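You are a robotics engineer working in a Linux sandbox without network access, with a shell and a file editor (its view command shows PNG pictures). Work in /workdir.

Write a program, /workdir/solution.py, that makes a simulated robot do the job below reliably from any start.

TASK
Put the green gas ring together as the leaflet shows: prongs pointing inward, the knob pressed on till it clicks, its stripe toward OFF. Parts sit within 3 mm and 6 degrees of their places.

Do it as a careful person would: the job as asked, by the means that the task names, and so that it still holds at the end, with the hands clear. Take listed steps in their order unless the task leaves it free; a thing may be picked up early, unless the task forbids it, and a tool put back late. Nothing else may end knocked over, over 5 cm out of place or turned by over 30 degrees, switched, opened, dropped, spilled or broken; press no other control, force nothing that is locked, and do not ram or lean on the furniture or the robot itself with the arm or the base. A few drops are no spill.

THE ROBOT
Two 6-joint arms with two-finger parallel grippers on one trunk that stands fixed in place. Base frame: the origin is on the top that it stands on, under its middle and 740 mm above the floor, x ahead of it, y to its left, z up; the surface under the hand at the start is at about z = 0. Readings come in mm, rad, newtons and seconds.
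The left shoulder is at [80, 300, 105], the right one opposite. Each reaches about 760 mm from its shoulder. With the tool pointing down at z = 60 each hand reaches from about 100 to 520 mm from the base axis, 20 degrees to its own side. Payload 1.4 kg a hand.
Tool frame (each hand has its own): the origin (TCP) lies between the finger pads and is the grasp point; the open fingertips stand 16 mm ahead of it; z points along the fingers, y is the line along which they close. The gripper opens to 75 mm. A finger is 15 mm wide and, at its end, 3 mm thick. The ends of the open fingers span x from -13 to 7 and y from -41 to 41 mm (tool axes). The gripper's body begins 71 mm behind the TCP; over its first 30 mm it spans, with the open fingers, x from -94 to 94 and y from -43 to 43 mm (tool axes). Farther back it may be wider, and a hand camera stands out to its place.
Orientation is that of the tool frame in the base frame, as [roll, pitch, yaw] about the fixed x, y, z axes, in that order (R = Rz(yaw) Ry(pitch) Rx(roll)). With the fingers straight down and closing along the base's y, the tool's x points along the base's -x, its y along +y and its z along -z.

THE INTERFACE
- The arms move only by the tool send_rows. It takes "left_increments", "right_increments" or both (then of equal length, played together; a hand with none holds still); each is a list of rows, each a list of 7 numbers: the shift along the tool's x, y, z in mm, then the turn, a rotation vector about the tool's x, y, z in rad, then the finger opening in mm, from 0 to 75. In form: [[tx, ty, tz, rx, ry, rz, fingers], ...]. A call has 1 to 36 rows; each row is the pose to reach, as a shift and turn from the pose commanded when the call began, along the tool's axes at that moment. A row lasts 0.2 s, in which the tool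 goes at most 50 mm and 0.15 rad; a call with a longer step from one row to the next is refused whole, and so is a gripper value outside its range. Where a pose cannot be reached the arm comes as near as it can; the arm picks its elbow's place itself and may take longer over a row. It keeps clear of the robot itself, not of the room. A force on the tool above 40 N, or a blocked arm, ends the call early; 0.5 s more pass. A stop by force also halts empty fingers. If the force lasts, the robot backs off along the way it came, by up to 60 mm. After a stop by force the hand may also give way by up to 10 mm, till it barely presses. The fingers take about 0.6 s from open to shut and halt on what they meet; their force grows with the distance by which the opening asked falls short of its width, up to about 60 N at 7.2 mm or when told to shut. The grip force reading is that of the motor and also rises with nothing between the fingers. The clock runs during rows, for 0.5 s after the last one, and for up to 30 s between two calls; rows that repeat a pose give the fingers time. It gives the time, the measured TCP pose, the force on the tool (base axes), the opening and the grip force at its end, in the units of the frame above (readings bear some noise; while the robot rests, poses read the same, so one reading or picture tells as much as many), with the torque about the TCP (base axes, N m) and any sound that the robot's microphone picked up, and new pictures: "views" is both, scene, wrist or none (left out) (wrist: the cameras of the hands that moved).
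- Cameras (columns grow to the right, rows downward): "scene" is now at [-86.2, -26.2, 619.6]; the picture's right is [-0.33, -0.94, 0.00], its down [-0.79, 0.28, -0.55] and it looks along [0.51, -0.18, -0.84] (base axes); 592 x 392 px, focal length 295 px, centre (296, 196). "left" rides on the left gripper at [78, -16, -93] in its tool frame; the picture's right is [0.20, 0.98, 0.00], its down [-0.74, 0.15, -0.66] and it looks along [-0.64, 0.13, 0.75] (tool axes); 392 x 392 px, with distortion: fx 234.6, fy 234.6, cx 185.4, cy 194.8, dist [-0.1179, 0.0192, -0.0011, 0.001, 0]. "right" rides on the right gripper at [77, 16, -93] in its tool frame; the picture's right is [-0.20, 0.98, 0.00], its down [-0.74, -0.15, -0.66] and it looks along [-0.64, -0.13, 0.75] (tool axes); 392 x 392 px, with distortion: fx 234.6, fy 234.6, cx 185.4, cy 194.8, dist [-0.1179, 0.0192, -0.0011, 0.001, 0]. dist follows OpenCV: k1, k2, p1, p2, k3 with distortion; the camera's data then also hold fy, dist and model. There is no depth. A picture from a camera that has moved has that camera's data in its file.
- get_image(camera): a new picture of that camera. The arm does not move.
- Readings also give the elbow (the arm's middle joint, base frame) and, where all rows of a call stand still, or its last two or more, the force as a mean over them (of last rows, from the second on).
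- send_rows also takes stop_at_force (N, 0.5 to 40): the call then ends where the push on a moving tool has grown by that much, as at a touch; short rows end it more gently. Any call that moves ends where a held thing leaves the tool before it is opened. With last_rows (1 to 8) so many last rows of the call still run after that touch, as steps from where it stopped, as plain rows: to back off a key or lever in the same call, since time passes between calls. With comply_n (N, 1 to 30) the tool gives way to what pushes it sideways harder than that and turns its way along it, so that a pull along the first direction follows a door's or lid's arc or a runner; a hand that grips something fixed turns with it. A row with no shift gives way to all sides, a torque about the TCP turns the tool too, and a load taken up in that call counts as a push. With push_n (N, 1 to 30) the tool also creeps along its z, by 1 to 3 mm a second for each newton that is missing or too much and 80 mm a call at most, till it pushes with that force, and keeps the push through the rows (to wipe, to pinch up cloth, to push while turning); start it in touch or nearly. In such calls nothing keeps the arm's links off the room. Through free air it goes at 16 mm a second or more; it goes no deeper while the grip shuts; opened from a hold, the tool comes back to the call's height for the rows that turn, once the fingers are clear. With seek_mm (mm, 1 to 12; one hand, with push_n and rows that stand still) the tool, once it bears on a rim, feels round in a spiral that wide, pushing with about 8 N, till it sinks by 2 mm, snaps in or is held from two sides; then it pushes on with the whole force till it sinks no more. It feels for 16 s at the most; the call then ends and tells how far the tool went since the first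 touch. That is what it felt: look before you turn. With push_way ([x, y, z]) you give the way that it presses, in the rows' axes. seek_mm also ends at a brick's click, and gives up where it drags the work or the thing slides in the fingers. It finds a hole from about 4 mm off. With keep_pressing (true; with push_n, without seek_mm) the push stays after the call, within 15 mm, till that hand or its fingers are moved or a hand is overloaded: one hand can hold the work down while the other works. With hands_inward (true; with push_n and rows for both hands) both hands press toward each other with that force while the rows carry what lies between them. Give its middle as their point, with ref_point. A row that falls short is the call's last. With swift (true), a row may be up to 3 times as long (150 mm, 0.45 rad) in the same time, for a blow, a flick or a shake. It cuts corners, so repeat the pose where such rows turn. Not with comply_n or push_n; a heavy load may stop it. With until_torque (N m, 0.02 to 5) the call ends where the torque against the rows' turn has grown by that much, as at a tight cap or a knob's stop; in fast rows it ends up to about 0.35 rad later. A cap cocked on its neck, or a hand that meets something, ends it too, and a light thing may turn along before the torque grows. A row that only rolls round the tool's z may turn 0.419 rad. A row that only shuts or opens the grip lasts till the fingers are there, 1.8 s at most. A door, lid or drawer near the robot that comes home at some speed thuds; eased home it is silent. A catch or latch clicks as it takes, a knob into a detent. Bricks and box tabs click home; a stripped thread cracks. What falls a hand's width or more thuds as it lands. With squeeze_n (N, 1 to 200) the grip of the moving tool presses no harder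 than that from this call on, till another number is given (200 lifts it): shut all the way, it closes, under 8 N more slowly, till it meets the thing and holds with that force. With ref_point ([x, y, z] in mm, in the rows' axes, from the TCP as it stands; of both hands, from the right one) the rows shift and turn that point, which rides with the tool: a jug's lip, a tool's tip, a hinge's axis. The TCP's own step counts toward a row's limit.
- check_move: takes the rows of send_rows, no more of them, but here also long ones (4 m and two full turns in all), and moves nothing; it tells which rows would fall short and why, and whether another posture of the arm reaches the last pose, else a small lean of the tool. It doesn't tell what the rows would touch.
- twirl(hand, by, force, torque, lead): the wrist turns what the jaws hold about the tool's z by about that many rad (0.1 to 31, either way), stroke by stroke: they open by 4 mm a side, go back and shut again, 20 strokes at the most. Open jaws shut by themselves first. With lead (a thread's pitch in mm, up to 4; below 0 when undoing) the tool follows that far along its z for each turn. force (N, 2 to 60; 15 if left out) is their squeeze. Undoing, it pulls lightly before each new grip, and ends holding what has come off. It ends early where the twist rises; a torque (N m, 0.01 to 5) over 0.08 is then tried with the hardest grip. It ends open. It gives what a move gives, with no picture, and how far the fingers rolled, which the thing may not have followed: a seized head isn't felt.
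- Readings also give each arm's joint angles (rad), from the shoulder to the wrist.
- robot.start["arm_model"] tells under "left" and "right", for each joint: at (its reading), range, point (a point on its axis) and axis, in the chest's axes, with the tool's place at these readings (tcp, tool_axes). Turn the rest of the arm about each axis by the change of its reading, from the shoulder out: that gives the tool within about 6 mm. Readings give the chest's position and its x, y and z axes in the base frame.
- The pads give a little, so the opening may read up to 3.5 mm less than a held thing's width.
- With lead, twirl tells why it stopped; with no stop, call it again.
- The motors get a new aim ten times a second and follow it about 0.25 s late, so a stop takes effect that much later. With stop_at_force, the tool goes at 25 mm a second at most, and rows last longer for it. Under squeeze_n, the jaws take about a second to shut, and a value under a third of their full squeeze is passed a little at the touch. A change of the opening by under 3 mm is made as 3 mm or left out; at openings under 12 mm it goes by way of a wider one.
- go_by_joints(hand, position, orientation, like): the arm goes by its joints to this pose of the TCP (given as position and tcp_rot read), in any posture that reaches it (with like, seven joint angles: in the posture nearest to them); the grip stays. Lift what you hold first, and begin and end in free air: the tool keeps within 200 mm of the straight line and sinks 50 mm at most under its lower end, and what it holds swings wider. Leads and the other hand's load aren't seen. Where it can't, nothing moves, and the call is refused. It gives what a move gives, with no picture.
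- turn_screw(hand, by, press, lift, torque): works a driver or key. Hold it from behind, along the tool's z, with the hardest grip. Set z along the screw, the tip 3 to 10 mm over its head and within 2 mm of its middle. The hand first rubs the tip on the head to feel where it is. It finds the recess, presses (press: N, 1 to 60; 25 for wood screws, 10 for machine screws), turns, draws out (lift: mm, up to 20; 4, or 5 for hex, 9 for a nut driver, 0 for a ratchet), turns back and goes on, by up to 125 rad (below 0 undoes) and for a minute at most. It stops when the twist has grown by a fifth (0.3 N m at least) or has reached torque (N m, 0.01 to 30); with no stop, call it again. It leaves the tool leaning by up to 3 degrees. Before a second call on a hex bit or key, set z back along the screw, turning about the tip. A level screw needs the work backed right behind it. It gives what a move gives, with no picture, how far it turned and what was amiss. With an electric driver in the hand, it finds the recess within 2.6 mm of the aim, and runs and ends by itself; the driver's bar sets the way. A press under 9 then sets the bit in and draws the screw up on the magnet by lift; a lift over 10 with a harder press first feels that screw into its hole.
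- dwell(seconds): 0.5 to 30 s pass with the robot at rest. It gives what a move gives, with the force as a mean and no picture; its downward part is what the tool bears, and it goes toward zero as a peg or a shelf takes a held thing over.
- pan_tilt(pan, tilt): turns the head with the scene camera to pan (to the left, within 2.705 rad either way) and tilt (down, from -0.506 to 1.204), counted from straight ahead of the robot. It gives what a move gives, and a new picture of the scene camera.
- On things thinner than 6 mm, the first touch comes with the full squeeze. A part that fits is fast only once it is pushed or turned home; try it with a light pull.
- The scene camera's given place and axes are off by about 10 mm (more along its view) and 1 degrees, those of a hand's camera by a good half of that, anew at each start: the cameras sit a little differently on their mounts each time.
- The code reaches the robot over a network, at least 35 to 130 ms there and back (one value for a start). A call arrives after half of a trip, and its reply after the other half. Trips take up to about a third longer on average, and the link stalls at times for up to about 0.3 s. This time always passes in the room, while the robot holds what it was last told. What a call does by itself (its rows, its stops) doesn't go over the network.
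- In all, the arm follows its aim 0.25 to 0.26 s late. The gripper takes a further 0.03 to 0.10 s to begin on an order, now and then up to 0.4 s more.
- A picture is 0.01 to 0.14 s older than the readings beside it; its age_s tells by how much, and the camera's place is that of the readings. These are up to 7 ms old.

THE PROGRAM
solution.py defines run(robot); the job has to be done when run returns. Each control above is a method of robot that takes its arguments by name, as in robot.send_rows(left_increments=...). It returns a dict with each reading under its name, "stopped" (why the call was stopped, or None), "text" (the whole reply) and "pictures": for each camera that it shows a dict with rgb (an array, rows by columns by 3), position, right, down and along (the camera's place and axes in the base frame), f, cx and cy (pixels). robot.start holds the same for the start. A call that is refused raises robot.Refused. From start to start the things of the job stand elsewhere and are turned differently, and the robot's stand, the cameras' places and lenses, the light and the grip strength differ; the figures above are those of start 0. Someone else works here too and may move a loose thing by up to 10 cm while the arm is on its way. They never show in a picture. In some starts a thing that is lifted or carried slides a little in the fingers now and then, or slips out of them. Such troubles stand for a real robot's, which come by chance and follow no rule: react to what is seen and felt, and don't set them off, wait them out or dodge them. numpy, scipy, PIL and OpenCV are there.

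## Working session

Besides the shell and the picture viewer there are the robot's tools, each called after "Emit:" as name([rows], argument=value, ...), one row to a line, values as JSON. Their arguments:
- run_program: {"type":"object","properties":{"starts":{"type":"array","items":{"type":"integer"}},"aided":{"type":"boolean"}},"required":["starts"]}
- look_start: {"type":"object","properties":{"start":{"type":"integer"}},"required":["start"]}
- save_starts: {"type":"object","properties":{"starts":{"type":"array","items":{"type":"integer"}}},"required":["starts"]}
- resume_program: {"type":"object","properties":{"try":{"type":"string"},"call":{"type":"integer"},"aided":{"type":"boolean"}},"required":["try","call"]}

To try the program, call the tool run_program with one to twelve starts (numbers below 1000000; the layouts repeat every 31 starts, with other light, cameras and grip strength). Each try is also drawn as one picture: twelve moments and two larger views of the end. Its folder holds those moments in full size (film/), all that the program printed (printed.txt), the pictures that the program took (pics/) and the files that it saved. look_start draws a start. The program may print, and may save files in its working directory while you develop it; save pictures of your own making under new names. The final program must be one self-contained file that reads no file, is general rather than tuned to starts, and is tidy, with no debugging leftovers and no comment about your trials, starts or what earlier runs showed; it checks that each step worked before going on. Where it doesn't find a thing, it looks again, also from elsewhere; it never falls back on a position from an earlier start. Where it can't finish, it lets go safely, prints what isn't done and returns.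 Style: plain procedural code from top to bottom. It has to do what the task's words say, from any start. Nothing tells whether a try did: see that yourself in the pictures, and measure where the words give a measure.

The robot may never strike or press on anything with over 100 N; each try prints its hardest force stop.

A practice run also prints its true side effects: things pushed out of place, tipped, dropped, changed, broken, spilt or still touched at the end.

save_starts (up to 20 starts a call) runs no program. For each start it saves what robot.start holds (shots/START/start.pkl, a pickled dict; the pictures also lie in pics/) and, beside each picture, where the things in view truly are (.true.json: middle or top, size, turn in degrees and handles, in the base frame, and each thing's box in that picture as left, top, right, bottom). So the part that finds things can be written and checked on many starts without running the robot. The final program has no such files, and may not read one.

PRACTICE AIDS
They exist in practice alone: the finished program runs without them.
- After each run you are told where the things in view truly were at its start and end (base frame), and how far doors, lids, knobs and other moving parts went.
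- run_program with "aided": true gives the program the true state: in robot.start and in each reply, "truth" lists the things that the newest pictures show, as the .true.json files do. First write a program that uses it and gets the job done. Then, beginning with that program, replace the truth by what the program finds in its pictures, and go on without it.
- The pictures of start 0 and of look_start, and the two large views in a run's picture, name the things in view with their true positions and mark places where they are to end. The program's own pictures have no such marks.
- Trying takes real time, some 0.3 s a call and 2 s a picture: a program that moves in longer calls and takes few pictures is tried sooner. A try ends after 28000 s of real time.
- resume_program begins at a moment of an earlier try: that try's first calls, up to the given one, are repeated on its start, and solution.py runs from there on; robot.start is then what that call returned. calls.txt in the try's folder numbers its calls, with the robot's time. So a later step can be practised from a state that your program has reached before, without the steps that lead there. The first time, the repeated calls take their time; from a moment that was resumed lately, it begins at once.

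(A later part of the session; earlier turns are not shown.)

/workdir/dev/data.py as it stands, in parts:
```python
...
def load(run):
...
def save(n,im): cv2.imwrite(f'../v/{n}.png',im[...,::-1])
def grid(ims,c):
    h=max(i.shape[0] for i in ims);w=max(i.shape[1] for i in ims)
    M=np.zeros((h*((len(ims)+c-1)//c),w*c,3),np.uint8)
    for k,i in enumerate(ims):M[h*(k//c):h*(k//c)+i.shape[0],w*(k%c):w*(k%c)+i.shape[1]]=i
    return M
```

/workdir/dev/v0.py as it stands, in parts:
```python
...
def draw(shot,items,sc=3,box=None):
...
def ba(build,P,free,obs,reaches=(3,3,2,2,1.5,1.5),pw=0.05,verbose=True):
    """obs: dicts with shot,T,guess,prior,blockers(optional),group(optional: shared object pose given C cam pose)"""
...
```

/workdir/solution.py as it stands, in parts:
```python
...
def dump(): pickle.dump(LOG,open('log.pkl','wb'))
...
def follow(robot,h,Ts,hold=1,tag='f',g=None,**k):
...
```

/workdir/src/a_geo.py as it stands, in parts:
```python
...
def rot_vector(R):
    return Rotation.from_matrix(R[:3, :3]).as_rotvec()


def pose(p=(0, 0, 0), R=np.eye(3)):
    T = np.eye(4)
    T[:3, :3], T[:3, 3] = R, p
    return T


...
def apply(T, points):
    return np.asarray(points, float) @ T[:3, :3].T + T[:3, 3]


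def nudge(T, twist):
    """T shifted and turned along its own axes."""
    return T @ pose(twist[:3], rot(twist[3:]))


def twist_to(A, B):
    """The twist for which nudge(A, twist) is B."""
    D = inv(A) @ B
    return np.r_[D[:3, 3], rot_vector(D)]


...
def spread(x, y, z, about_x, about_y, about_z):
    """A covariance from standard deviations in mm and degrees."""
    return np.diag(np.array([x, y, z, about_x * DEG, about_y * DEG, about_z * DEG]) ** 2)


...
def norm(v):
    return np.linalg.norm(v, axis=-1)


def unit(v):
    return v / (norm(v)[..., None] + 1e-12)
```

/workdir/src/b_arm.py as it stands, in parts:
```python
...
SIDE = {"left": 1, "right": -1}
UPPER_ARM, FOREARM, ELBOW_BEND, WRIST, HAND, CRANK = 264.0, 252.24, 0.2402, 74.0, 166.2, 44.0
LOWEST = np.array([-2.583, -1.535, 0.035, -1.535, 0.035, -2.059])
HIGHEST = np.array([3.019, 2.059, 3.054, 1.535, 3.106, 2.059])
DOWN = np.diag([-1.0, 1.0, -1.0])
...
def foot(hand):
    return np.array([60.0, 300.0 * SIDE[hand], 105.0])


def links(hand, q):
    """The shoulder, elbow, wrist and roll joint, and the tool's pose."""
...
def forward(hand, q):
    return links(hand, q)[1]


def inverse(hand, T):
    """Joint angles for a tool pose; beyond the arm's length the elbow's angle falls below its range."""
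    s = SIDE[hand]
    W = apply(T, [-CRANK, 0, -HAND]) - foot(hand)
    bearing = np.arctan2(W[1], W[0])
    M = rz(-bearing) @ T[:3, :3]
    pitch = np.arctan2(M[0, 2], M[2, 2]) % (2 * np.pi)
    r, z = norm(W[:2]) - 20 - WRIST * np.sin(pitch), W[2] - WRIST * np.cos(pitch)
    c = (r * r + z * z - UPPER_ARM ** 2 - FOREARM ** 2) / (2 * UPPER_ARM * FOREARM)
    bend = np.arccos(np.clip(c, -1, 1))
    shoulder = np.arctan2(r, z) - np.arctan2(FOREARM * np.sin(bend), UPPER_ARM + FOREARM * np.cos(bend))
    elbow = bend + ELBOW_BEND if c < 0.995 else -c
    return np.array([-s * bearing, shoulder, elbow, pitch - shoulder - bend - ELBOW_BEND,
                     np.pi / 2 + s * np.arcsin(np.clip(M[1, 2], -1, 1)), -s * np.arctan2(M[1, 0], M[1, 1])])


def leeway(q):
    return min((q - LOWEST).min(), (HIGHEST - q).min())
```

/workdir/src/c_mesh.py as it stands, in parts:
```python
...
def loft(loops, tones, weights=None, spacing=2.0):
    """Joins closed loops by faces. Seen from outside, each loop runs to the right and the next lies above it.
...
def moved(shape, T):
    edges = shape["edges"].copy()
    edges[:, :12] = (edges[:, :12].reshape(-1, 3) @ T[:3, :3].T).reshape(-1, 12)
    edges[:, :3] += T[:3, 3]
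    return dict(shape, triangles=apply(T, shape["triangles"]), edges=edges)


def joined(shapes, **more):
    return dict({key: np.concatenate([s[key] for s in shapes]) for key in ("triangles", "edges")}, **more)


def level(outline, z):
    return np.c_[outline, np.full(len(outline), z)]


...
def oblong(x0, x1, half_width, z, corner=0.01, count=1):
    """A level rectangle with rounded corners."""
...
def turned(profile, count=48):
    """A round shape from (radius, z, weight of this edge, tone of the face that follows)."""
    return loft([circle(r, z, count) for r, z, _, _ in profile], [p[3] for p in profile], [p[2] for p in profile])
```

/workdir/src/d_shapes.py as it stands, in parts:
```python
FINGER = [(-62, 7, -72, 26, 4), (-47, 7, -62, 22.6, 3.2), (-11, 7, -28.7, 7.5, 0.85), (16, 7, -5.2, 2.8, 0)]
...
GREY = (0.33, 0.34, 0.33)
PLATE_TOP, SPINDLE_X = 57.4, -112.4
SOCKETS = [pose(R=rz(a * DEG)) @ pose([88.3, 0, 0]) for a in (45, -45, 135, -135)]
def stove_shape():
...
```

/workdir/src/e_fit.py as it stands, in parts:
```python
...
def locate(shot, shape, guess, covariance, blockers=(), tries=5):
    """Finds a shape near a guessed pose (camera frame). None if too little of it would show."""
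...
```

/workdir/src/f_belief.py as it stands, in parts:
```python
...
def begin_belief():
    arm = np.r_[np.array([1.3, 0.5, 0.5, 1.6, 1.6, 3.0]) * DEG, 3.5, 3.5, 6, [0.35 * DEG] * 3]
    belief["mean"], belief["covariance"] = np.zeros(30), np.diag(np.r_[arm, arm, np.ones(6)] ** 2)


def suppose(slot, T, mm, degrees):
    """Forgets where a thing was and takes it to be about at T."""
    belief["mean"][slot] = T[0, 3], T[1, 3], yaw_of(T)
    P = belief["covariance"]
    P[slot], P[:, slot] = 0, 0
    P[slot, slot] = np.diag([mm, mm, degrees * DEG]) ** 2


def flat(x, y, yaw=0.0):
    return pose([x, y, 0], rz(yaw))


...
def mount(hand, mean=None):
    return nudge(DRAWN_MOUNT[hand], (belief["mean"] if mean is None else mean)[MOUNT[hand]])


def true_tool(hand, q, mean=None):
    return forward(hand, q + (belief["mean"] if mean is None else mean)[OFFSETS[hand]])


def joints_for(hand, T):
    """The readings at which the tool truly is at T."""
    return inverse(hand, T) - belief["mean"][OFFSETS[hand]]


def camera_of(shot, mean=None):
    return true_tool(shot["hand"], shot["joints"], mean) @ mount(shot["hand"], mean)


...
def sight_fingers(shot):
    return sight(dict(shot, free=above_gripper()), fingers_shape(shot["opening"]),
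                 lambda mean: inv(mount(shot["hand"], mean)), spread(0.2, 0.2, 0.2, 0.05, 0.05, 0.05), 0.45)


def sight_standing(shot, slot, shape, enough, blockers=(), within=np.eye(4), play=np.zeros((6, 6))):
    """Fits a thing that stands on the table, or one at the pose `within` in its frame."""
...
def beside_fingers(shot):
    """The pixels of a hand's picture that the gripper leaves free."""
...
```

View /workdir/v/a.png

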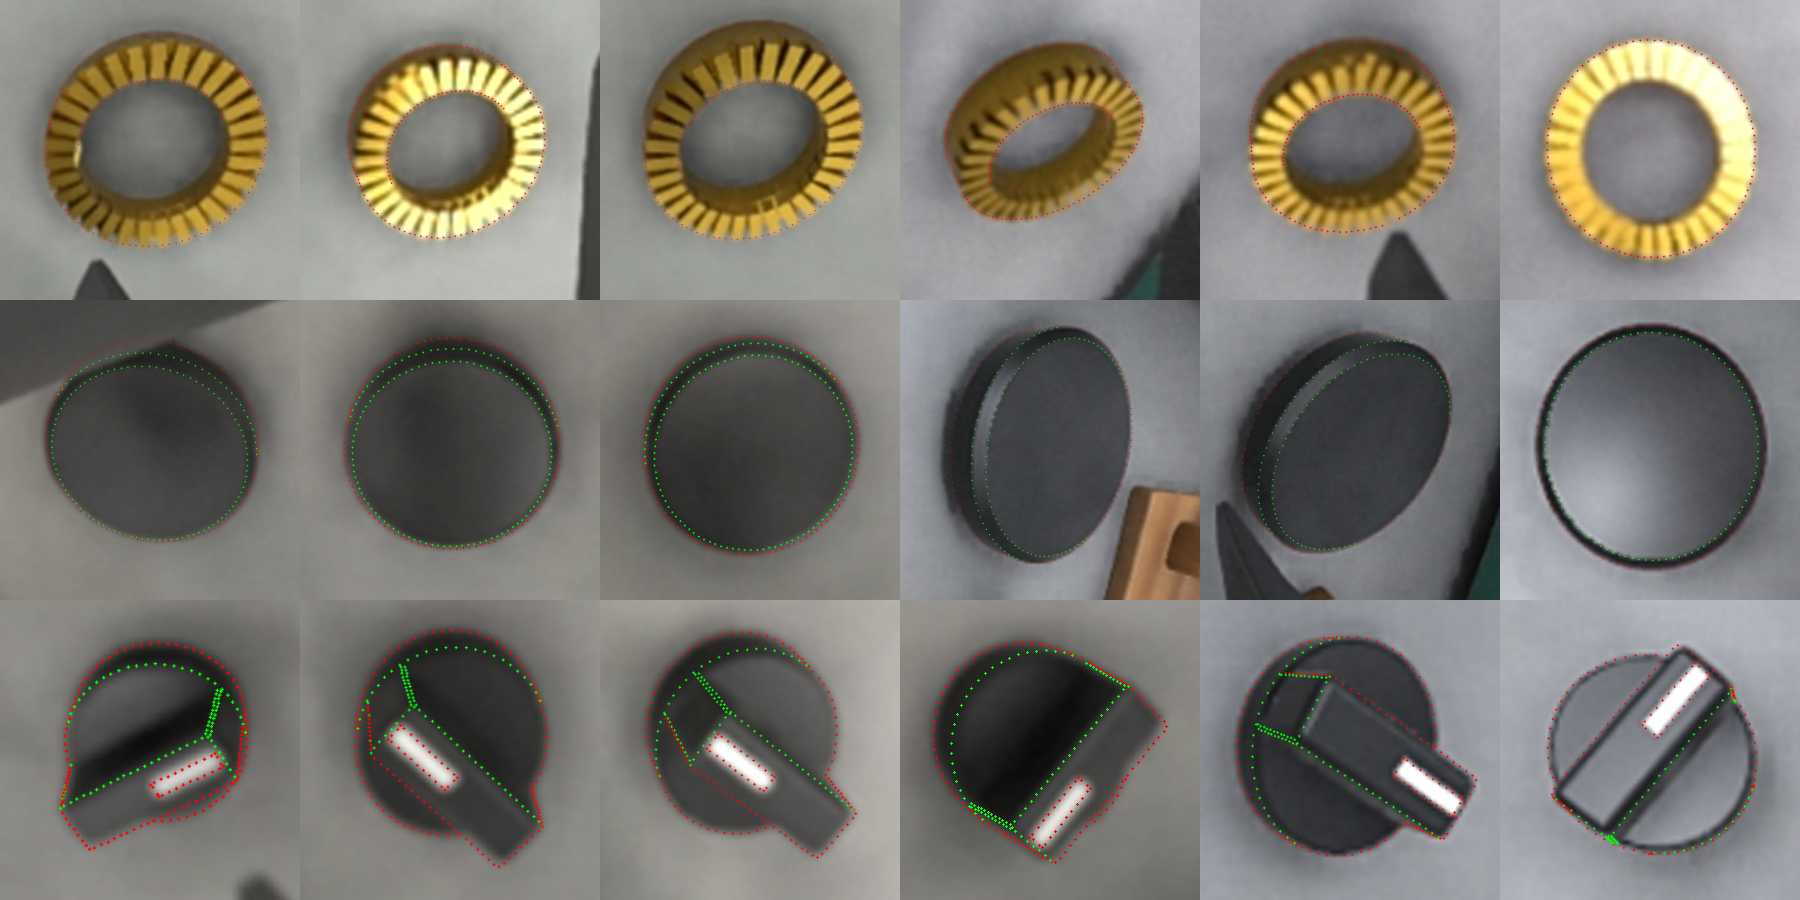

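```bash
cd /workdir
python3 - <<'E'
s=open('src/b_arm.py').read()
s=s.replace("    elbow = bend + ELBOW_BEND if c < 0.995 else -c\n","").replace("[-s * bearing, shoulder, elbow, pitch","[-s * bearing, shoulder, bend + ELBOW_BEND, pitch").replace("LOWEST = np.array([-2.583, -1.535, 0.035,","LOWEST = np.array([-2.583, -1.535, 0.33,")
open('src/b_arm.py','w').write(s)
E
cat >> src/d_shapes.py <<'E'
def dish_shape():
    return joined([turned([(60.3, 0, 0.5, -1), (66, 16.5, 1, -1), (62.5, 19, 0.5, -1), (58.85, 3.2, 0.3, -1),
                           (20.2, 0.8, 1, -1), (20.2, 0, 1, -1)], 64)], mix=(1, 0, 0))


def head_shape():
    return joined([turned([(12.3, 0, 0.3, 0), (12.3, 14.1, 0, 0), (27, 14.1, 0.5, 0), (27, 25, 1, 0), (18.1, 25, 0.5, 0),
                           (18.1, 31, 0.5, 0), (15.2, 31, 1, -1), (8.8, 20, 0.3, -2), (8.8, 0, 0, 0)])], mix=GREY)


def ring_shape():
    return joined([turned([(27, 0, 1, -1), (27, 13.4, 1, -1), (18.7, 13.4, 1, -1), (18.7, 0, 1, -1)])],
                  mix=(-0.5, -0.5, 1), plain=True)


def cap_shape():
    return joined([turned([(18, 0, 0.3, -1), (18, 6.7, 0, -1), (28.5, 6.7, 1, -1), (28.5, 14.7, 1, -1),
                           (26.2, 17, 1, -1), (0, 17, 0, -1)])], mix=GREY)


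def knob_shape():
    """The white stripe lies on the +x half of the fin."""
    disc = turned([(17.1, 0, 1, -1), (17.2, 9.2, 1, -1), (0, 9.2, 0, -1)], 32)
    fin = loft([oblong(-16, 16, 5.3, 9.2), oblong(-15.8, 15.8, 5.4, 26.9), oblong(1.8, 14.9, 1.5, 26.9),
                level(np.tile([8.4, 0], (8, 1)), 26.9)], [-1, -1, 1], [0, 1, 1.5, 0], 1.5)
    return joined([disc, fin], mix=GREY)


E
cat > src/g_room.py <<'E'
# ---------------------------------------------------------------------------
# What the arms must keep clear of: boxes by name
# ---------------------------------------------------------------------------

obstacles = {}


def box(T, low, high):
    return inv(T @ pose(np.add(low, high) / 2)), np.subtract(high, low) / 2


def bounds(shape):
    corners = shape["triangles"].reshape(-1, 3)
    return corners.min(0), corners.max(0)


def begin_room():
    obstacles.clear()
    obstacles["table"] = box(np.eye(4), [-2000, -2000, -100], [2000, 2000, 0])
    obstacles["mast"] = box(pose([-30, 0, 0]), [-90, -50, 0], [50, 50, 700])
    for hand in SIDE:
        obstacles[hand] = box(flat(*foot(hand)[:2]), [-45, -45, 0], [45, 45, 140])


def gripper_balls(opening):
    """The fingers (all but their tips), the gripper's body and the camera as rows of x, y, z and radius."""
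    balls = [(x, y, z, 2) for x in np.linspace(-92, 92, 9) for y in np.linspace(-41, 41, 5) for z in (-73, -101)]
    balls += [(75, 0, -105, 32), (-CRANK, 0, -125, 45)]
    for z, front, back, outer, _ in FINGER[:3]:
        for s in (-1, 1):
            balls += [(front, s * (opening / 2 + outer), z, 0), ((front + back) / 2, s * (opening + outer) / 2, z, 2),
                      (back, s * (opening / 2 + 3), z, 2)]
    return np.array(balls)


def shape_balls(shape, T):
    points = apply(T, shape["edges"][::max(1, len(shape["edges"]) // 60), :3])
    return np.c_[points, np.zeros(len(points))]


def gaps(points, radii, boxes):
    """How far the nearest of these balls is from each box."""
    frames, halves = np.array([b[0] for b in boxes]), np.array([b[1] for b in boxes])
    outside = np.abs(points @ frames[:, :3, :3].transpose(0, 2, 1) + frames[:, None, :3, 3]) - halves[:, None]
    return (norm(np.maximum(outside, 0)) + np.minimum(outside.max(2), 0) - radii).min(1)


def arm_gaps(hand, q, balls, boxes):
    """The gaps of the forearm, the wrist and of balls that ride with the tool, at these readings."""
    (_, elbow, wrist, roller), T = links(hand, q + belief["mean"][OFFSETS[hand]])
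    points = np.vstack([apply(T, balls[:, :3]), np.linspace(elbow, wrist, 5), roller])
    return gaps(points, np.r_[balls[:, 3], [45] * 6], boxes)


def fold_gap(hand, q, balls):
    """How far the gripper is from its own upper arm."""
    (shoulder, elbow, _, _), T = links(hand, q)
    along = unit(elbow - shoulder)
    points = apply(T, balls[:, :3]) - shoulder
    return (norm(points - np.clip(points @ along, 0, UPPER_ARM)[:, None] * along) - balls[:, 3]).min() - 40


E
cat > src/h_move.py <<'E'
# ---------------------------------------------------------------------------
# Moving
# ---------------------------------------------------------------------------

now = {}


class Setback(Exception):
    """A step did not go as it should."""


def reading(hand, name):
    return now["reading"][f"{hand}_{name}"]


def measured(hand):
    return pose(reading(hand, "position"), Rotation.from_euler("xyz", reading(hand, "tcp_rot")).as_matrix())


def joints(hand):
    return inverse(hand, measured(hand))


def tool(hand):
    return true_tool(hand, joints(hand))


def aim_for(hand, T):
    """The reading at which the tool truly is at T."""
    return forward(hand, joints_for(hand, T))


def take_aim(hand):
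    """Makes the commanded pose a known one: that where the tool is."""
    now["reading"] = now["robot"].go_by_joints(hand=hand, position=reading(hand, "position"),
                                               orientation=reading(hand, "tcp_rot"), like=reading(hand, "joint angles"))
    now["aim"][hand] = now.pop("before")


def rows_to(hand, aims):
    return {f"{hand}_increments": [[*map(float, twist_to(now["aim"][hand], T)), now["opening"][hand]] for T in aims]}


def in_reach(hand, aims):
    """Asks the robot whether it can go through these poses without meeting itself."""
    some = [aims[int(i)] for i in np.linspace(0, len(aims) - 1, min(len(aims), 36)).round()]
    try:
        return "every row is in reach" in now["robot"].check_move(**rows_to(hand, some))["text"]
    except now["robot"].Refused:
        return False


def send(hand, aims, **options):
    """Plays poses as rows. Gives the reason if the robot stopped early."""
    while aims:
        count = next((i for i, T in enumerate(aims[:36]) if norm(twist_to(now["aim"][hand], T)[3:]) > 2), 36)
        part, aims = aims[:count], aims[count:]
        now["reading"] = now["robot"].send_rows(**rows_to(hand, part), **options)
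        now["aim"][hand] = part[-1]
        stopped = now["reading"]["stopped"]
        if stopped or "push_n" in options or "out of reach" in now["reading"]["text"]:
            take_aim(hand)
            return stopped
    return None


def move(hand, aims, **options):
    stopped = send(hand, aims, **options)
    if stopped:
        raise Setback(f"the {hand} arm was stopped: {stopped}")


def line(A, B, mm=12.0):
    twist = twist_to(A, B)
    count = int(max(norm(twist[:3]) / mm, norm(twist[3:]) / 0.08)) + 1
    return [nudge(A, twist * (i + 1) / count) for i in range(count)]


def set_fingers(hand, opening):
    now["opening"][hand] = float(opening)
    move(hand, [now["aim"][hand]] * 4)


def joint_steps(hand, postures, mm=30.0):
    """Postures along straight lines in joint space, near enough together to be rows."""
    steps = [postures[0]]
    for a, b in zip(postures, postures[1:]):
        tools = [forward(hand, q) for q in np.linspace(a, b, 7)]
        twists = np.array([twist_to(A, B) for A, B in zip(tools, tools[1:])])
        count = int(6 * max(norm(twists[:, :3]).max() / mm, norm(twists[:, 3:]).max() / 0.125)) + 1
        steps += list(np.linspace(a, b, count + 1)[1:])
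    return steps


def raised(hand, q, mm):
    """The tool that much higher: straight up, or swung up from the shoulder where the wrist cannot follow."""
    T = forward(hand, q)
    higher = inverse(hand, pose(mm * UP) @ T)
    return higher if leeway(higher) > 0.03 else q - np.array([0, mm / max(norm((T[:3, 3] - foot(hand))[:2]), 200), 0, 0, 0, 0])


def high_posture(turn, roll=0.0):
    return np.array([turn, -0.1, 1.6, 1.3, np.pi / 2, roll])


def travel_boxes():
    """The obstacles, the layer in which loose things lie, and the back of the table where leaflets stand."""
    return [*obstacles.values(), box(np.eye(4), [-2000, -2000, -100], [2000, 2000, 45]),
            box(pose([450, 0, 0], ry(LEAFLET_LEAN)), [0, -2000, -200], [400, 2000, 300])]


def carried_balls(hand):
    tips = [(0, s * now["opening"][hand] / 2, 12, 6) for s in (-1, 1)]
    balls = [gripper_balls(max(reading(hand, "gripper_width"), now["opening"][hand])), tips]
    if hand in now["held"]:
        balls.append(shape_balls(*now["held"][hand]))
    return np.vstack(balls)


def ways(hand, goal):
    """Ways to a posture that keep 20 mm from everything, or gain that gap as they leave their ends; short ones first."""
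    start, balls, boxes = inverse(hand, now["aim"][hand]), carried_balls(hand), travel_boxes()

    def detours(q):
        return [[], [raised(hand, q, 40)], [raised(hand, q, 90)], [raised(hand, q, 40), high_posture(q[0], q[5])],
                [raised(hand, q, 40), high_posture(0.6 * q[0], q[5])], [raised(hand, q, 60), high_posture(q[0])]]

    candidates = [[start, *out, *back[::-1], goal] for out in detours(start) for back in detours(goal)]
    for postures in sorted(candidates, key=lambda c: (np.abs(np.diff(c, axis=0)) @ [1, 1, 1, 0.5, 0.5, 0.3]).sum()):
        if any(leeway(q) < 0.01 for q in postures[1:]):
            continue
        steps = joint_steps(hand, postures)
        aims = [forward(hand, q) for q in steps]
        gone = np.r_[0, np.cumsum(norm(np.diff([T[:3, 3] for T in aims], axis=0)))][:, None]
        found = np.array([np.r_[arm_gaps(hand, q, balls, boxes), fold_gap(hand, q, balls)] for q in steps])
        if (found + 2 > np.minimum(20, np.minimum(found[0] + 0.15 * gone, found[-1] + 0.15 * (gone[-1] - gone)))).all():
            yield aims[1:]


def travel(hand, goal, then=()):
    """Goes to a posture, if there is a way and the poses that are to follow are in reach too."""
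    for aims, _ in zip(ways(hand, goal), range(3)):
        if in_reach(hand, aims[::3] + aims[-1:] + list(then)) and in_reach(hand, aims):
            move(hand, line(now["aim"][hand], aims[0], 15)[:-1] + aims + aims[-1:])
            return True
    return False


def park(hand):
    return travel(hand, high_posture(-0.9))


def snap(hand):
    shot = dict(now["robot"].get_image(camera=hand)["pictures"][hand], hand=hand, joints=joints(hand),
                opening=reading(hand, "gripper_width"))
    return dict(shot, free=beside_fingers(shot))


def viewpoints(hand, point, distance, seed=0):
    """Postures from which the hand's camera has a point in its clear upper half, good ones first."""
    rng = np.random.default_rng(seed)
    balls, boxes, rated = carried_balls(hand), travel_boxes(), []
    for _ in range(400):
        lean, far = rng.uniform(-0.5, 0.5), distance * rng.uniform(0.9, 1.6)
        R = rot([*rng.normal(0, 0.15, 2), 0]) @ rz(rng.uniform(-np.pi, np.pi)) @ ry(lean) @ DOWN
        q = joints_for(hand, pose(point - R @ apply(mount(hand), far * unit(np.array([0, -0.33, 1]))), R))
        if leeway(q) > 0.06 and arm_gaps(hand, q, balls, boxes)[:-1].min() > 25 and fold_gap(hand, q, balls) > 30:
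            rated.append((far / distance + 0.5 * max(-lean, 0), q))
    return [q for _, q in sorted(rated, key=lambda r: r[0])]


E
python3 - <<'E'
s=open('/workdir/src/h_move.py').read()
s=s.replace('''    now["reading"] = now["robot"].go_by_joints(hand=hand, position=reading(hand, "position"),
                                               orientation=reading(hand, "tcp_rot"), like=reading(hand, "joint angles"))
    now["aim"][hand] = now.pop("before")
''','''    now["aim"][hand] = measured(hand)
    now["reading"] = now["robot"].go_by_joints(hand=hand, position=list(map(float, reading(hand, "position"))),
                                               orientation=list(map(float, reading(hand, "tcp_rot"))))
''')
open('/workdir/src/h_move.py','w').write(s)
s=open('/workdir/src/d_shapes.py').read()
s=s.replace('PLATE_TOP, SPINDLE_X = 57.4, -112.4','PLATE_TOP, SPINDLE_X, LEAFLET_LEAN = 57.4, -112.4, 0.468')
open('/workdir/src/d_shapes.py','w').write(s)
E
cat > dev/build.py <<'E'
import sys,glob
s=''.join(open(f).read() for f in sorted(glob.glob('/workdir/src/*.py')))
for f in sys.argv[1:]: s+='\n\n'+open('/workdir/dev/'+f).read()
s=s.rstrip('\n')+'\n'
compile(s,'solution.py','exec');open('/workdir/solution.py','w').write(s);print(len(s.splitlines()),'lines')
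E
cat > dev/t1.py <<'E'
import pickle,time
LOG=[];SHOTS=[]
def truth(name):
    return [t for t in now['robot'].start['truth'] if name in t['name']]
def tflat(t,a=90): return flat(*t['centre'][:2],(t['yaw']+a)*DEG)
def keep(shot,tag): SHOTS.append(dict(shot={k:v for k,v in shot.items() if isinstance(k,str)},tag=tag,C=camera_of(shot)))
def run(robot):
    now.update(robot=robot,reading=robot.start,aim={},opening={h:75. for h in SIDE},held={})
    begin_belief();begin_room();ST=stove_shape()
    S=tflat(truth('gas ring body')[0])@pose([8,0,0]);suppose(STOVE,S,3,1)
    obstacles['stove']=box(S,[-143,-103,0],[103,103,74])
    R=tflat(truth('support rack')[0]);obstacles['rack']=box(R,[-34,-78,0],[55,78,78])
    obstacles['leaflet']=box(S@pose([130,0,0],ry(LEAFLET_LEAN)),[0,-300,-50],[100,300,297])
    for h in SIDE: take_aim(h);print(now['reading']['text'][:150])
    for h in SIDE: print(park(h))
    for h in SIDE:
        for w in (20,75):
            set_fingers(h,w);f=sight_fingers(snap(h));print(f and round(f['share'],2))
        V=viewpoints(h,apply(S,[-20,0,60]),210);seen=[]
        for q in V:
            if all(abs(q[5]-p[5])>.6 for p in seen) and travel(h,q):
                seen.append(q);s=snap(h);f=sight_standing(s,STOVE,ST,.3);print(h,len(V),f and round(f['share'],2))
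                if len(seen)==4:break
        if h=='right':
            set_fingers(h,30)
            for k in range(14):
                rng=np.random.default_rng(k)
                V=viewpoints(h,apply(R,[10,rng.uniform(-50,50),40]),150,k)[:12];rng.shuffle(V)
                if any(travel(h,q) for q in V):keep(snap(h),'rack')
        rng=np.random.default_rng(1);n=0
        while n<7:
            T=pose(apply(S,[*rng.uniform(-80,60,2),rng.uniform(115,130)]),rz(rng.uniform(-3,3))@ry(-rng.uniform(0,.25))@DOWN)
            q=joints_for(h,T)
            if leeway(q)<.08 or not travel(h,q):continue
            n+=1;D=forward(h,q);out=np.r_[unit((D[:3,3]-foot(h))[:2]),0];side=np.cross(UP,out)
            amp=np.array([-8,7,-6,5,-4,3,-2,1,0,0.])
            pats={'cart':[pose(a*(out*.85+side*.5))@D for a in amp],
              'joint':[forward(h,q+a/8*DEG*np.array([.6,1.3,-1.3,-1.1,1.1,1.1])) for a in amp],
              'joint2':[forward(h,q+a/8*DEG*np.array([.6,1.3,-1.3,1.1,-1.1,1.1])) for a in amp],
              'circ':[pose(a*(out*np.cos(i*2.2)+side*np.sin(i*2.2)*.6))@D for i,a in enumerate(np.r_[np.linspace(7,0,15),0])]}
            for name,aims in pats.items():
                for rep in range(2):
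                    P=pose(np.r_[rng.normal(0,5,2),8],np.eye(3))@D@pose(R=rot(rng.normal(0,.02,3)))
                    if leeway(inverse(h,P))<.01:P=D
                    move(h,line(now['aim'][h],P)+aims)
                    M=measured(h);e=M[:3,3]-D[:3,3];r=rot_vector(M[:3,:3]@D[:3,:3].T)/DEG
                    move(h,line(D,pose(-8*UP)@D,2));M=measured(h);e2=M[:3,3]-D[:3,3];r2=rot_vector(M[:3,:3]@D[:3,:3].T)/DEG
                    B=np.array([out,side,UP]);LOG.append((name,h,n,*(B@e),*(B@r),*(B@(e2-e)),*(B@(r2-r))))
        park(h)
    pickle.dump(dict(log=LOG,shots=SHOTS,truth=robot.start['truth']),open('log.pkl','wb'))
E
python3 dev/build.py t1.py
```

```text
820 lines
```

Emit:
run_program(starts=[13,10], aided=true)

```text
start 13: the program ran to its end; ended at 702 s after 398 calls; force stops 0; side effects: none; picture: runs/010_start13/film.png
truly, at the start (base frame, mm): gas ring body middle [337.0, 111.0, 37.0], turned -84.0 degrees; enamel drip dish middle [382.0, 331.0, 10.0], turned -106.0 degrees; burner head middle [242.0, 337.0, 16.0], turned 88.0 degrees; brass flame ring middle [125.0, 427.0, 7.0], turned 58.0 degrees; burner cap middle [121.0, -52.0, 8.0], turned 27.0 degrees; iron pot prong middle [351.0, -60.0, 44.0], turned -163.0 degrees; iron pot prong middle [362.0, -98.0, 44.0], turned -163.0 degrees; iron pot prong middle [374.0, -137.0, 44.0], turned -163.0 degrees; iron pot prong middle [385.0, -175.0, 44.0], turned -163.0 degrees; gas ring knob middle [227.0, -225.0, 14.0], turned -107.0 degrees; wooden plunger middle [370.0, -385.0, 29.0], turned -90.0 degrees; drain plate middle [275.0, -385.0, 6.0], turned -90.0 degrees; support rack middle [349.0, -123.0, 12.0], turned -73.0 degrees; rubber buffer middle [197.0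, -355.0, 8.0], turned 90.0 degrees; leaflet middle [616.0, 85.0, 133.0], turned -90.0 degrees; press bar middle [380.0, -585.0, 7.0], turned -90.0 degrees
truly, at the end (base frame, mm): gas ring body middle [337.0, 111.0, 37.0], turned -84.0 degrees; enamel drip dish middle [382.0, 331.0, 10.0], turned -106.0 degrees; burner head middle [242.0, 337.0, 16.0], turned 88.0 degrees; burner cap middle [121.0, -52.0, 8.0], turned 27.0 degrees; iron pot prong middle [351.0, -60.0, 44.0], turned -163.0 degrees; iron pot prong middle [362.0, -98.0, 44.0], turned -163.0 degrees; iron pot prong middle [374.0, -137.0, 44.0], turned -163.0 degrees; iron pot prong middle [385.0, -175.0, 44.0], turned -163.0 degrees; gas ring knob middle [227.0, -225.0, 14.0], turned -107.0 degrees; tofu press base middle [255.0, -585.0, 67.0], turned -90.0 degrees; rubber buffer middle [197.0, -420.0, 8.0], turned 90.0 degrees; drain plate middle [275.0, -385.0, 6.0], turned -90.0 degrees; press bar middle [380.0, -585.0, 7.0], turned -90.0 degrees; rubber buffer middle [197.0, -355.0, 8.0], turned 90.0 degrees; wooden plunger middle [370.0, -385.0, 29.0], turned -90.0 degrees; long side board middle [335.0, -752.0, 40.0], turned -180.0 degrees
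time_s: 0.8
left_position: [399.0, 294.8, 116.2]
left_tcp_rot: [-3.129, -0.005, -3.138]
left_contact_force: [-0.7, -0.6, -0.3]
left_torque: [0.03, 0.0
time_s: 1.6
left_position: [399.0, 294.8, 116.2]
left_tcp_rot: [-3.129, -0.005, -3.138]
left_contact_force: [0.1, 0.2, 1.1]
left_torque: [0.01, 0.0, -
True
True
0.81
0.84
left 74 0.51
left 74 0.56
left 74 0.64
left 74 0.61
0.88
0.85
right 21 0.7
right 21 0.63
right 21 0.71
right 21 0.7

start 10: the program ran to its end; ended at 694 s after 411 calls; force stops 0; side effects: none; picture: runs/010_start10/film.png
truly, at the start (base frame, mm): gas ring body middle [256.0, 111.0, 37.0], turned -92.0 degrees; enamel drip dish middle [327.0, 307.0, 10.0], turned 6.0 degrees; burner head middle [155.0, 430.0, 16.0], turned 155.0 degrees; brass flame ring middle [204.0, 321.0, 7.0], turned -16.0 degrees; burner cap middle [418.0, -58.0, 8.0], turned -101.0 degrees; iron pot prong middle [261.0, -87.0, 44.0], turned -149.0 degrees; iron pot prong middle [282.0, -121.0, 44.0], turned -149.0 degrees; iron pot prong middle [302.0, -156.0, 44.0], turned -149.0 degrees; iron pot prong middle [322.0, -190.0, 44.0], turned -149.0 degrees; gas ring knob middle [128.0, -90.0, 14.0], turned -18.0 degrees; wooden plunger middle [370.0, -385.0, 29.0], turned -90.0 degrees; drain plate middle [275.0, -385.0, 6.0], turned -90.0 degrees; support rack middle [275.0, -149.0, 12.0], turned -59.0 degrees; rubber buffer middle [197.0, -355.0, 8.0], turned 90.0 degrees; leaflet middle [581.0, 121.0, 133.0], turned -91.0 degrees; press bar middle [380.0, -585.0, 7.0], turned -90.0 degrees
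truly, at the end (base frame, mm): gas ring body middle [256.0, 111.0, 37.0], turned -92.0 degrees; enamel drip dish middle [327.0, 307.0, 10.0], turned 6.0 degrees; burner head middle [155.0, 430.0, 16.0], turned 155.0 degrees; brass flame ring middle [204.0, 321.0, 7.0], turned -16.0 degrees; burner cap middle [418.0, -58.0, 8.0], turned -101.0 degrees; iron pot prong middle [261.0, -87.0, 44.0], turned -149.0 degrees; iron pot prong middle [282.0, -121.0, 44.0], turned -149.0 degrees; iron pot prong middle [302.0, -156.0, 44.0], turned -149.0 degrees; iron pot prong middle [322.0, -190.0, 44.0], turned -149.0 degrees; gas ring knob middle [128.0, -90.0, 14.0], turned -18.0 degrees; tofu press base middle [255.0, -585.0, 67.0], turned -90.0 degrees; rubber buffer middle [197.0, -420.0, 8.0], turned 90.0 degrees; drain plate middle [275.0, -385.0, 6.0], turned -90.0 degrees; rubber buffer middle [197.0, -355.0, 8.0], turned 90.0 degrees; press bar middle [380.0, -585.0, 7.0], turned -90.0 degrees; wooden plunger middle [370.0, -385.0, 29.0], turned -90.0 degrees
time_s: 0.8
left_position: [396.9, 294.1, 115.4]
left_tcp_rot: [-3.131, -0.012, -3.14]
left_contact_force: [-0.3, -0.3, -0.5]
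left_torque: [0.0, 0.01,
time_s: 1.6
left_position: [396.9, 294.1, 115.4]
left_tcp_rot: [-3.131, -0.012, -3.14]
left_contact_force: [-0.1, -0.2, -0.3]
left_torque: [0.02, -0.0
True
True
0.78
0.79
left 64 0.55
left 64 0.7
left 64 0.65
left 64 0.65
0.83
0.85
right 26 0.6
right 26 0.68
right 26 0.71
right 26 0.63
```

```bash
cd /workdir/dev && export OMP_NUM_THREADS=1 OPENBLAS_NUM_THREADS=1 && python3 - <<'E'
from v0 import *
L=[];S=[]
for s in (13,10):
    d=pickle.load(open(f'../runs/010_start{s}/log.pkl','rb'));L+=d['log'];S+=d['shots']
print('       e: out side up | rot: out side up | descent d: ...')
for n in ('cart','joint','joint2','circ'):
    A=np.array([l[3:] for l in L if l[0]==n]);print(n,'mean',A.mean(0));print('   sd  ',A.std(0));print('   rep ',((A[::2]-A[1::2])/1.414).std(0))
save('a',grid([(255*(d['shot']['rgb'][:260,20:372]/255)**.7).astype(np.uint8) for d in S[:20]],5))
E
```

```text
       e: out side up | rot: out side up | descent d: ...
cart mean [-0.41  0.11 -0.56  0.08  0.13  0.03 -0.12 -0.1  -6.49 -0.    0.17 -0.01]
   sd   [0.53 0.96 0.88 0.33 0.21 0.18 0.76 0.4  2.16 0.04 0.33 0.06]
   rep  [0.45 0.72 0.78 0.26 0.19 0.2  0.59 0.4  1.4  0.04 0.15 0.07]
joint mean [-0.32 -0.1  -0.39  0.02  0.1  -0.03 -0.07  0.06 -6.57 -0.01  0.18  0.01]
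   sd   [0.66 0.59 1.18 0.1  0.2  0.14 0.81 0.48 2.35 0.05 0.31 0.06]
   rep  [0.68 0.47 1.03 0.08 0.17 0.14 0.71 0.46 1.53 0.05 0.18 0.06]
joint2 mean [-0.39 -0.07 -0.6   0.    0.18 -0.01 -0.09  0.11 -6.67 -0.    0.17  0.01]
   sd   [0.54 0.51 1.18 0.09 0.2  0.13 0.71 0.36 2.   0.05 0.29 0.06]
   rep  [0.56 0.46 0.83 0.07 0.19 0.12 0.69 0.36 1.37 0.05 0.19 0.05]
circ mean [-0.51  0.01 -1.45  0.04  0.29  0.    0.02 -0.08 -6.39  0.    0.13 -0.  ]
   sd   [0.52 0.57 0.94 0.2  0.22 0.12 0.62 0.42 1.8  0.04 0.28 0.07]
   rep  [0.48 0.56 0.86 0.22 0.18 0.11 0.52 0.44 1.16 0.04 0.16 0.07]
```

View /workdir/v/a.png

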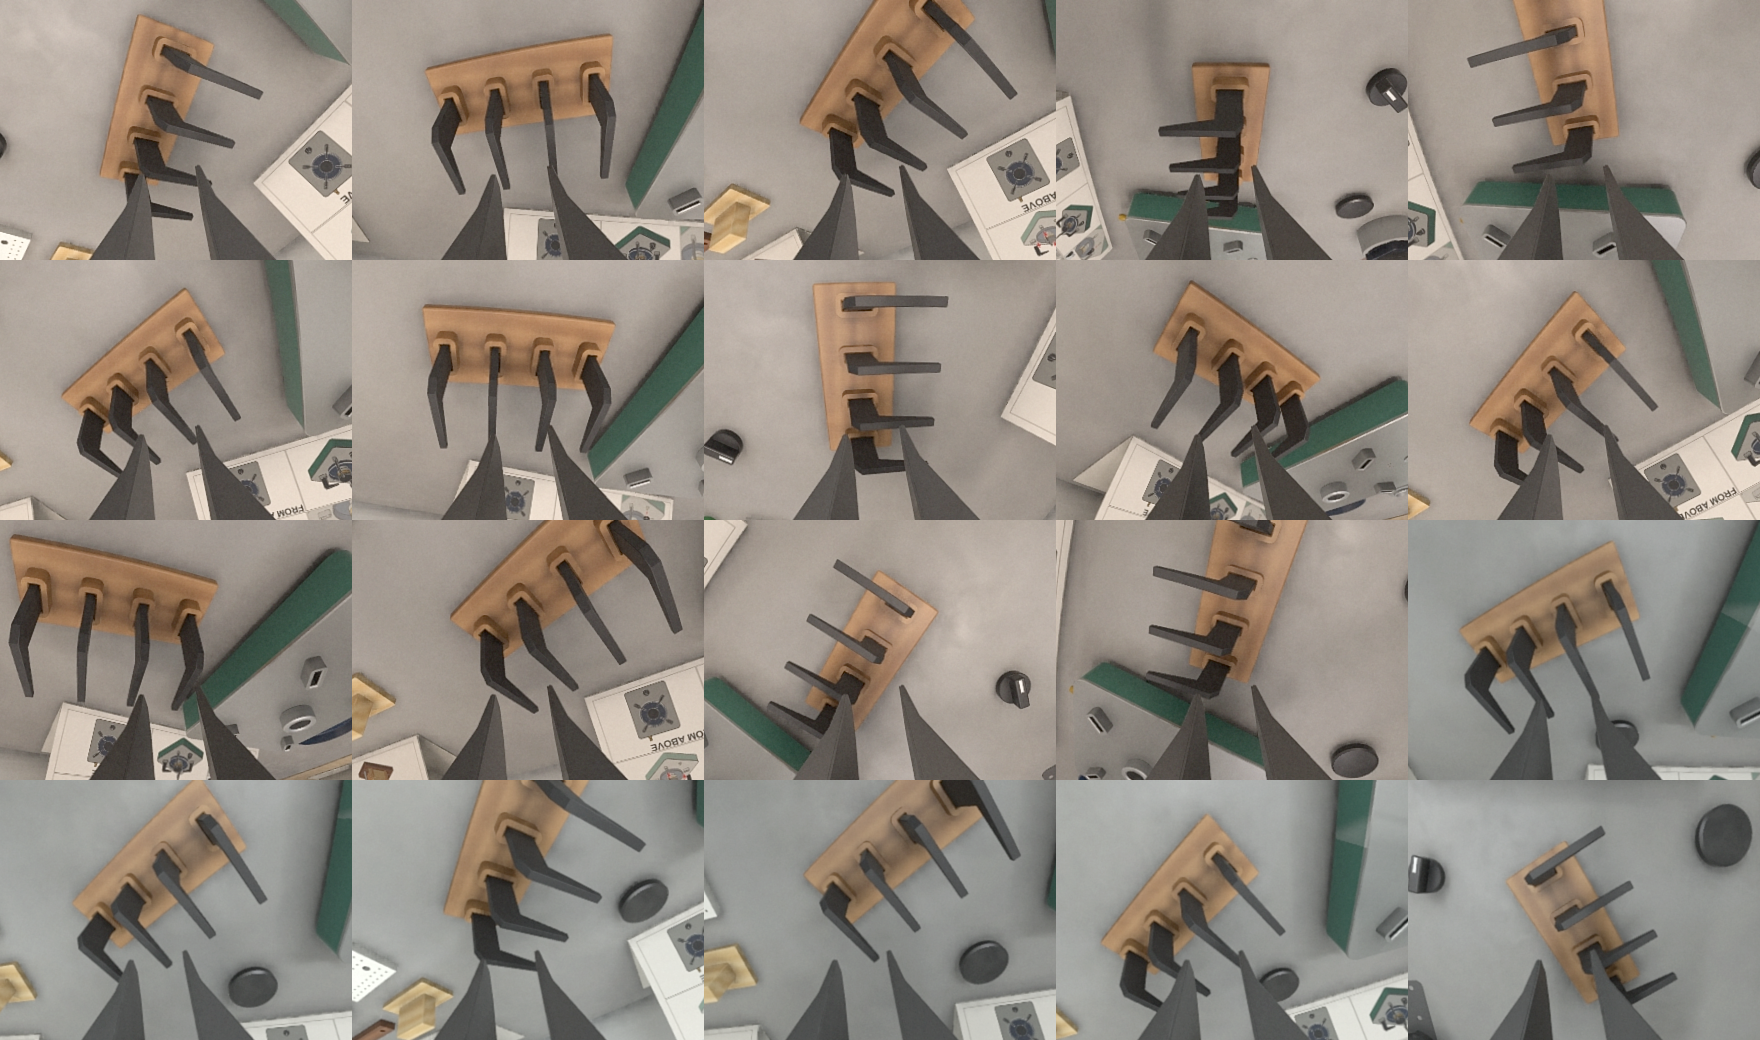

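```bash
cd /workdir/dev && export OMP_NUM_THREADS=1 OPENBLAS_NUM_THREADS=1 && cat > pr1.py <<'E'
from v0 import *
P0=dict(hl=77.5,hw=34,z1=10,bx=15.2,by=7,bz=24,sp=40,lw=11,t=3,za=48,xb=16,zb=55,xt=51,zc=62,zt=68,xd=0,ze=57,z0=10,zt2=68)
def prong(p):
    o=np.array([(-p['lw'],0),(p['lw'],0),(p['lw'],p['za']),(p['xb'],p['zb']),(p['xt'],p['zc']),(p['xt'],p['zt2']),(p['xd'],p['zt']),(-p['lw'],p['ze'])])
    mid=np.array([(0,8),(0,8),(0,52),(8,60),(46,65),(46,65),(8,60),(0,52)])
    R=rx(np.pi/2)
    L=[level(mid,-p['t']),level(o,-p['t']),level(o,p['t']),level(mid,p['t'])]
    return joined([moved(loft(L,[-1,-1,-1],[0,1,1,0]),pose(R=R))],mix=(1,0,0),plain=True)
def rack(p):
    base=loft([oblong(-p['hw'],p['hw'],p['hl'],z) for z in (0,p['z1'])]+[level(np.zeros((8,2)),p['z1'])],[0,0],[.3,.3,0],3)
    boss=loft([oblong(-p['bx'],p['bx'],p['by'],z,2.5,2) for z in (p['z1'],p['bz'])]+[level(np.zeros((12,2)),p['bz'])],[0,0],[0,.2,0])
    pr=prong(p)
    return joined([base]+[moved(s,pose([0,p['sp']*k,z])) for k in (-1.5,-.5,.5,1.5) for s,z in ((boss,0),(pr,p['z0']))],mix=(1,0,0))
if __name__=='__main__':
    obs=[];M=rack(P0)
    for s in (13,10):
        d=pickle.load(open(f'../runs/010_start{s}/log.pkl','rb'));t=[t for t in d['truth'] if t['name']=='support rack'][0]
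        R=flat(*t['centre'][:2],(t['yaw']+90)*DEG)
        print([apply(inv(R),x['centre']) for x in d['truth'] if 'prong' in x['name']])
        for x in d['shots']:
            G=inv(x['C'])@R;r=locate(x['shot'],M,G,spread(5,5,3,.5,.5,2))
            obs.append(dict(shot=x['shot'],T=r['pose'],guess=G,prior=np.linalg.inv(spread(4,4,3,.5,.5,2))))
    P=ba(rack,P0,'hl hw z1 bx by bz lw t za xb zb xt zc xd ze zt2'.split(),obs,(4,4,3,3,2,2,1.5,1.5),verbose=False,pw=.3)
    print(np.array([o['share'] for o in obs]));E=np.array([twist_to(o['guess'],o['T']) for o in obs])/[1,1,1,DEG,DEG,DEG];print(E.mean(0),E.std(0))
    M=rack(P)
    save('a',grid([draw(dict(obs[i]['shot'],rgb=(255*(obs[i]['shot']['rgb']/255)**.6).astype(np.uint8)),[(M,obs[i]['T'])],4,(70,20,280,190)) for i in (0,3,8,12)],2))
E
python3 pr1.py
```

```text
[array([20.33, 59.66, 44.  ]), array([19.74, 20.11, 44.  ]), array([ 19.81, -20.7 ,  44.  ]), array([ 19.22, -60.25,  44.  ])]
[array([19.93, 60.35, 44.  ]), array([20.42, 20.4 , 44.  ]), array([ 19.54, -19.91,  44.  ]), array([ 19.17, -59.35,  44.  ])]
hl=77.04(0.11), hw=33.31(0.05), z1=8.56(0.21), bx=16.22(0.08), by=8.57(0.06), bz=24.08(0.20), lw=10.67(0.03), t=2.93(0.01), za=54.17(0.88), xb=12.13(1.64), zb=55.16(0.38), xt=51.11(0.08), zc=63.78(0.14), xd=-4.57(0.07), ze=57.79(0.25), zt2=67.72(0.12)
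[0.75 0.78 0.74 0.67 0.75 0.75 0.72 0.75 0.7  0.74 0.69 0.72 0.79 0.73 0.73 0.74 0.72 0.75 0.73 0.71 0.74 0.76 0.75 0.77 0.76 0.73 0.73 0.74]
[-1.16  1.04 -0.02 -0.24  0.19  0.04] [4.94 3.37 0.95 0.16 0.17 0.99]
```

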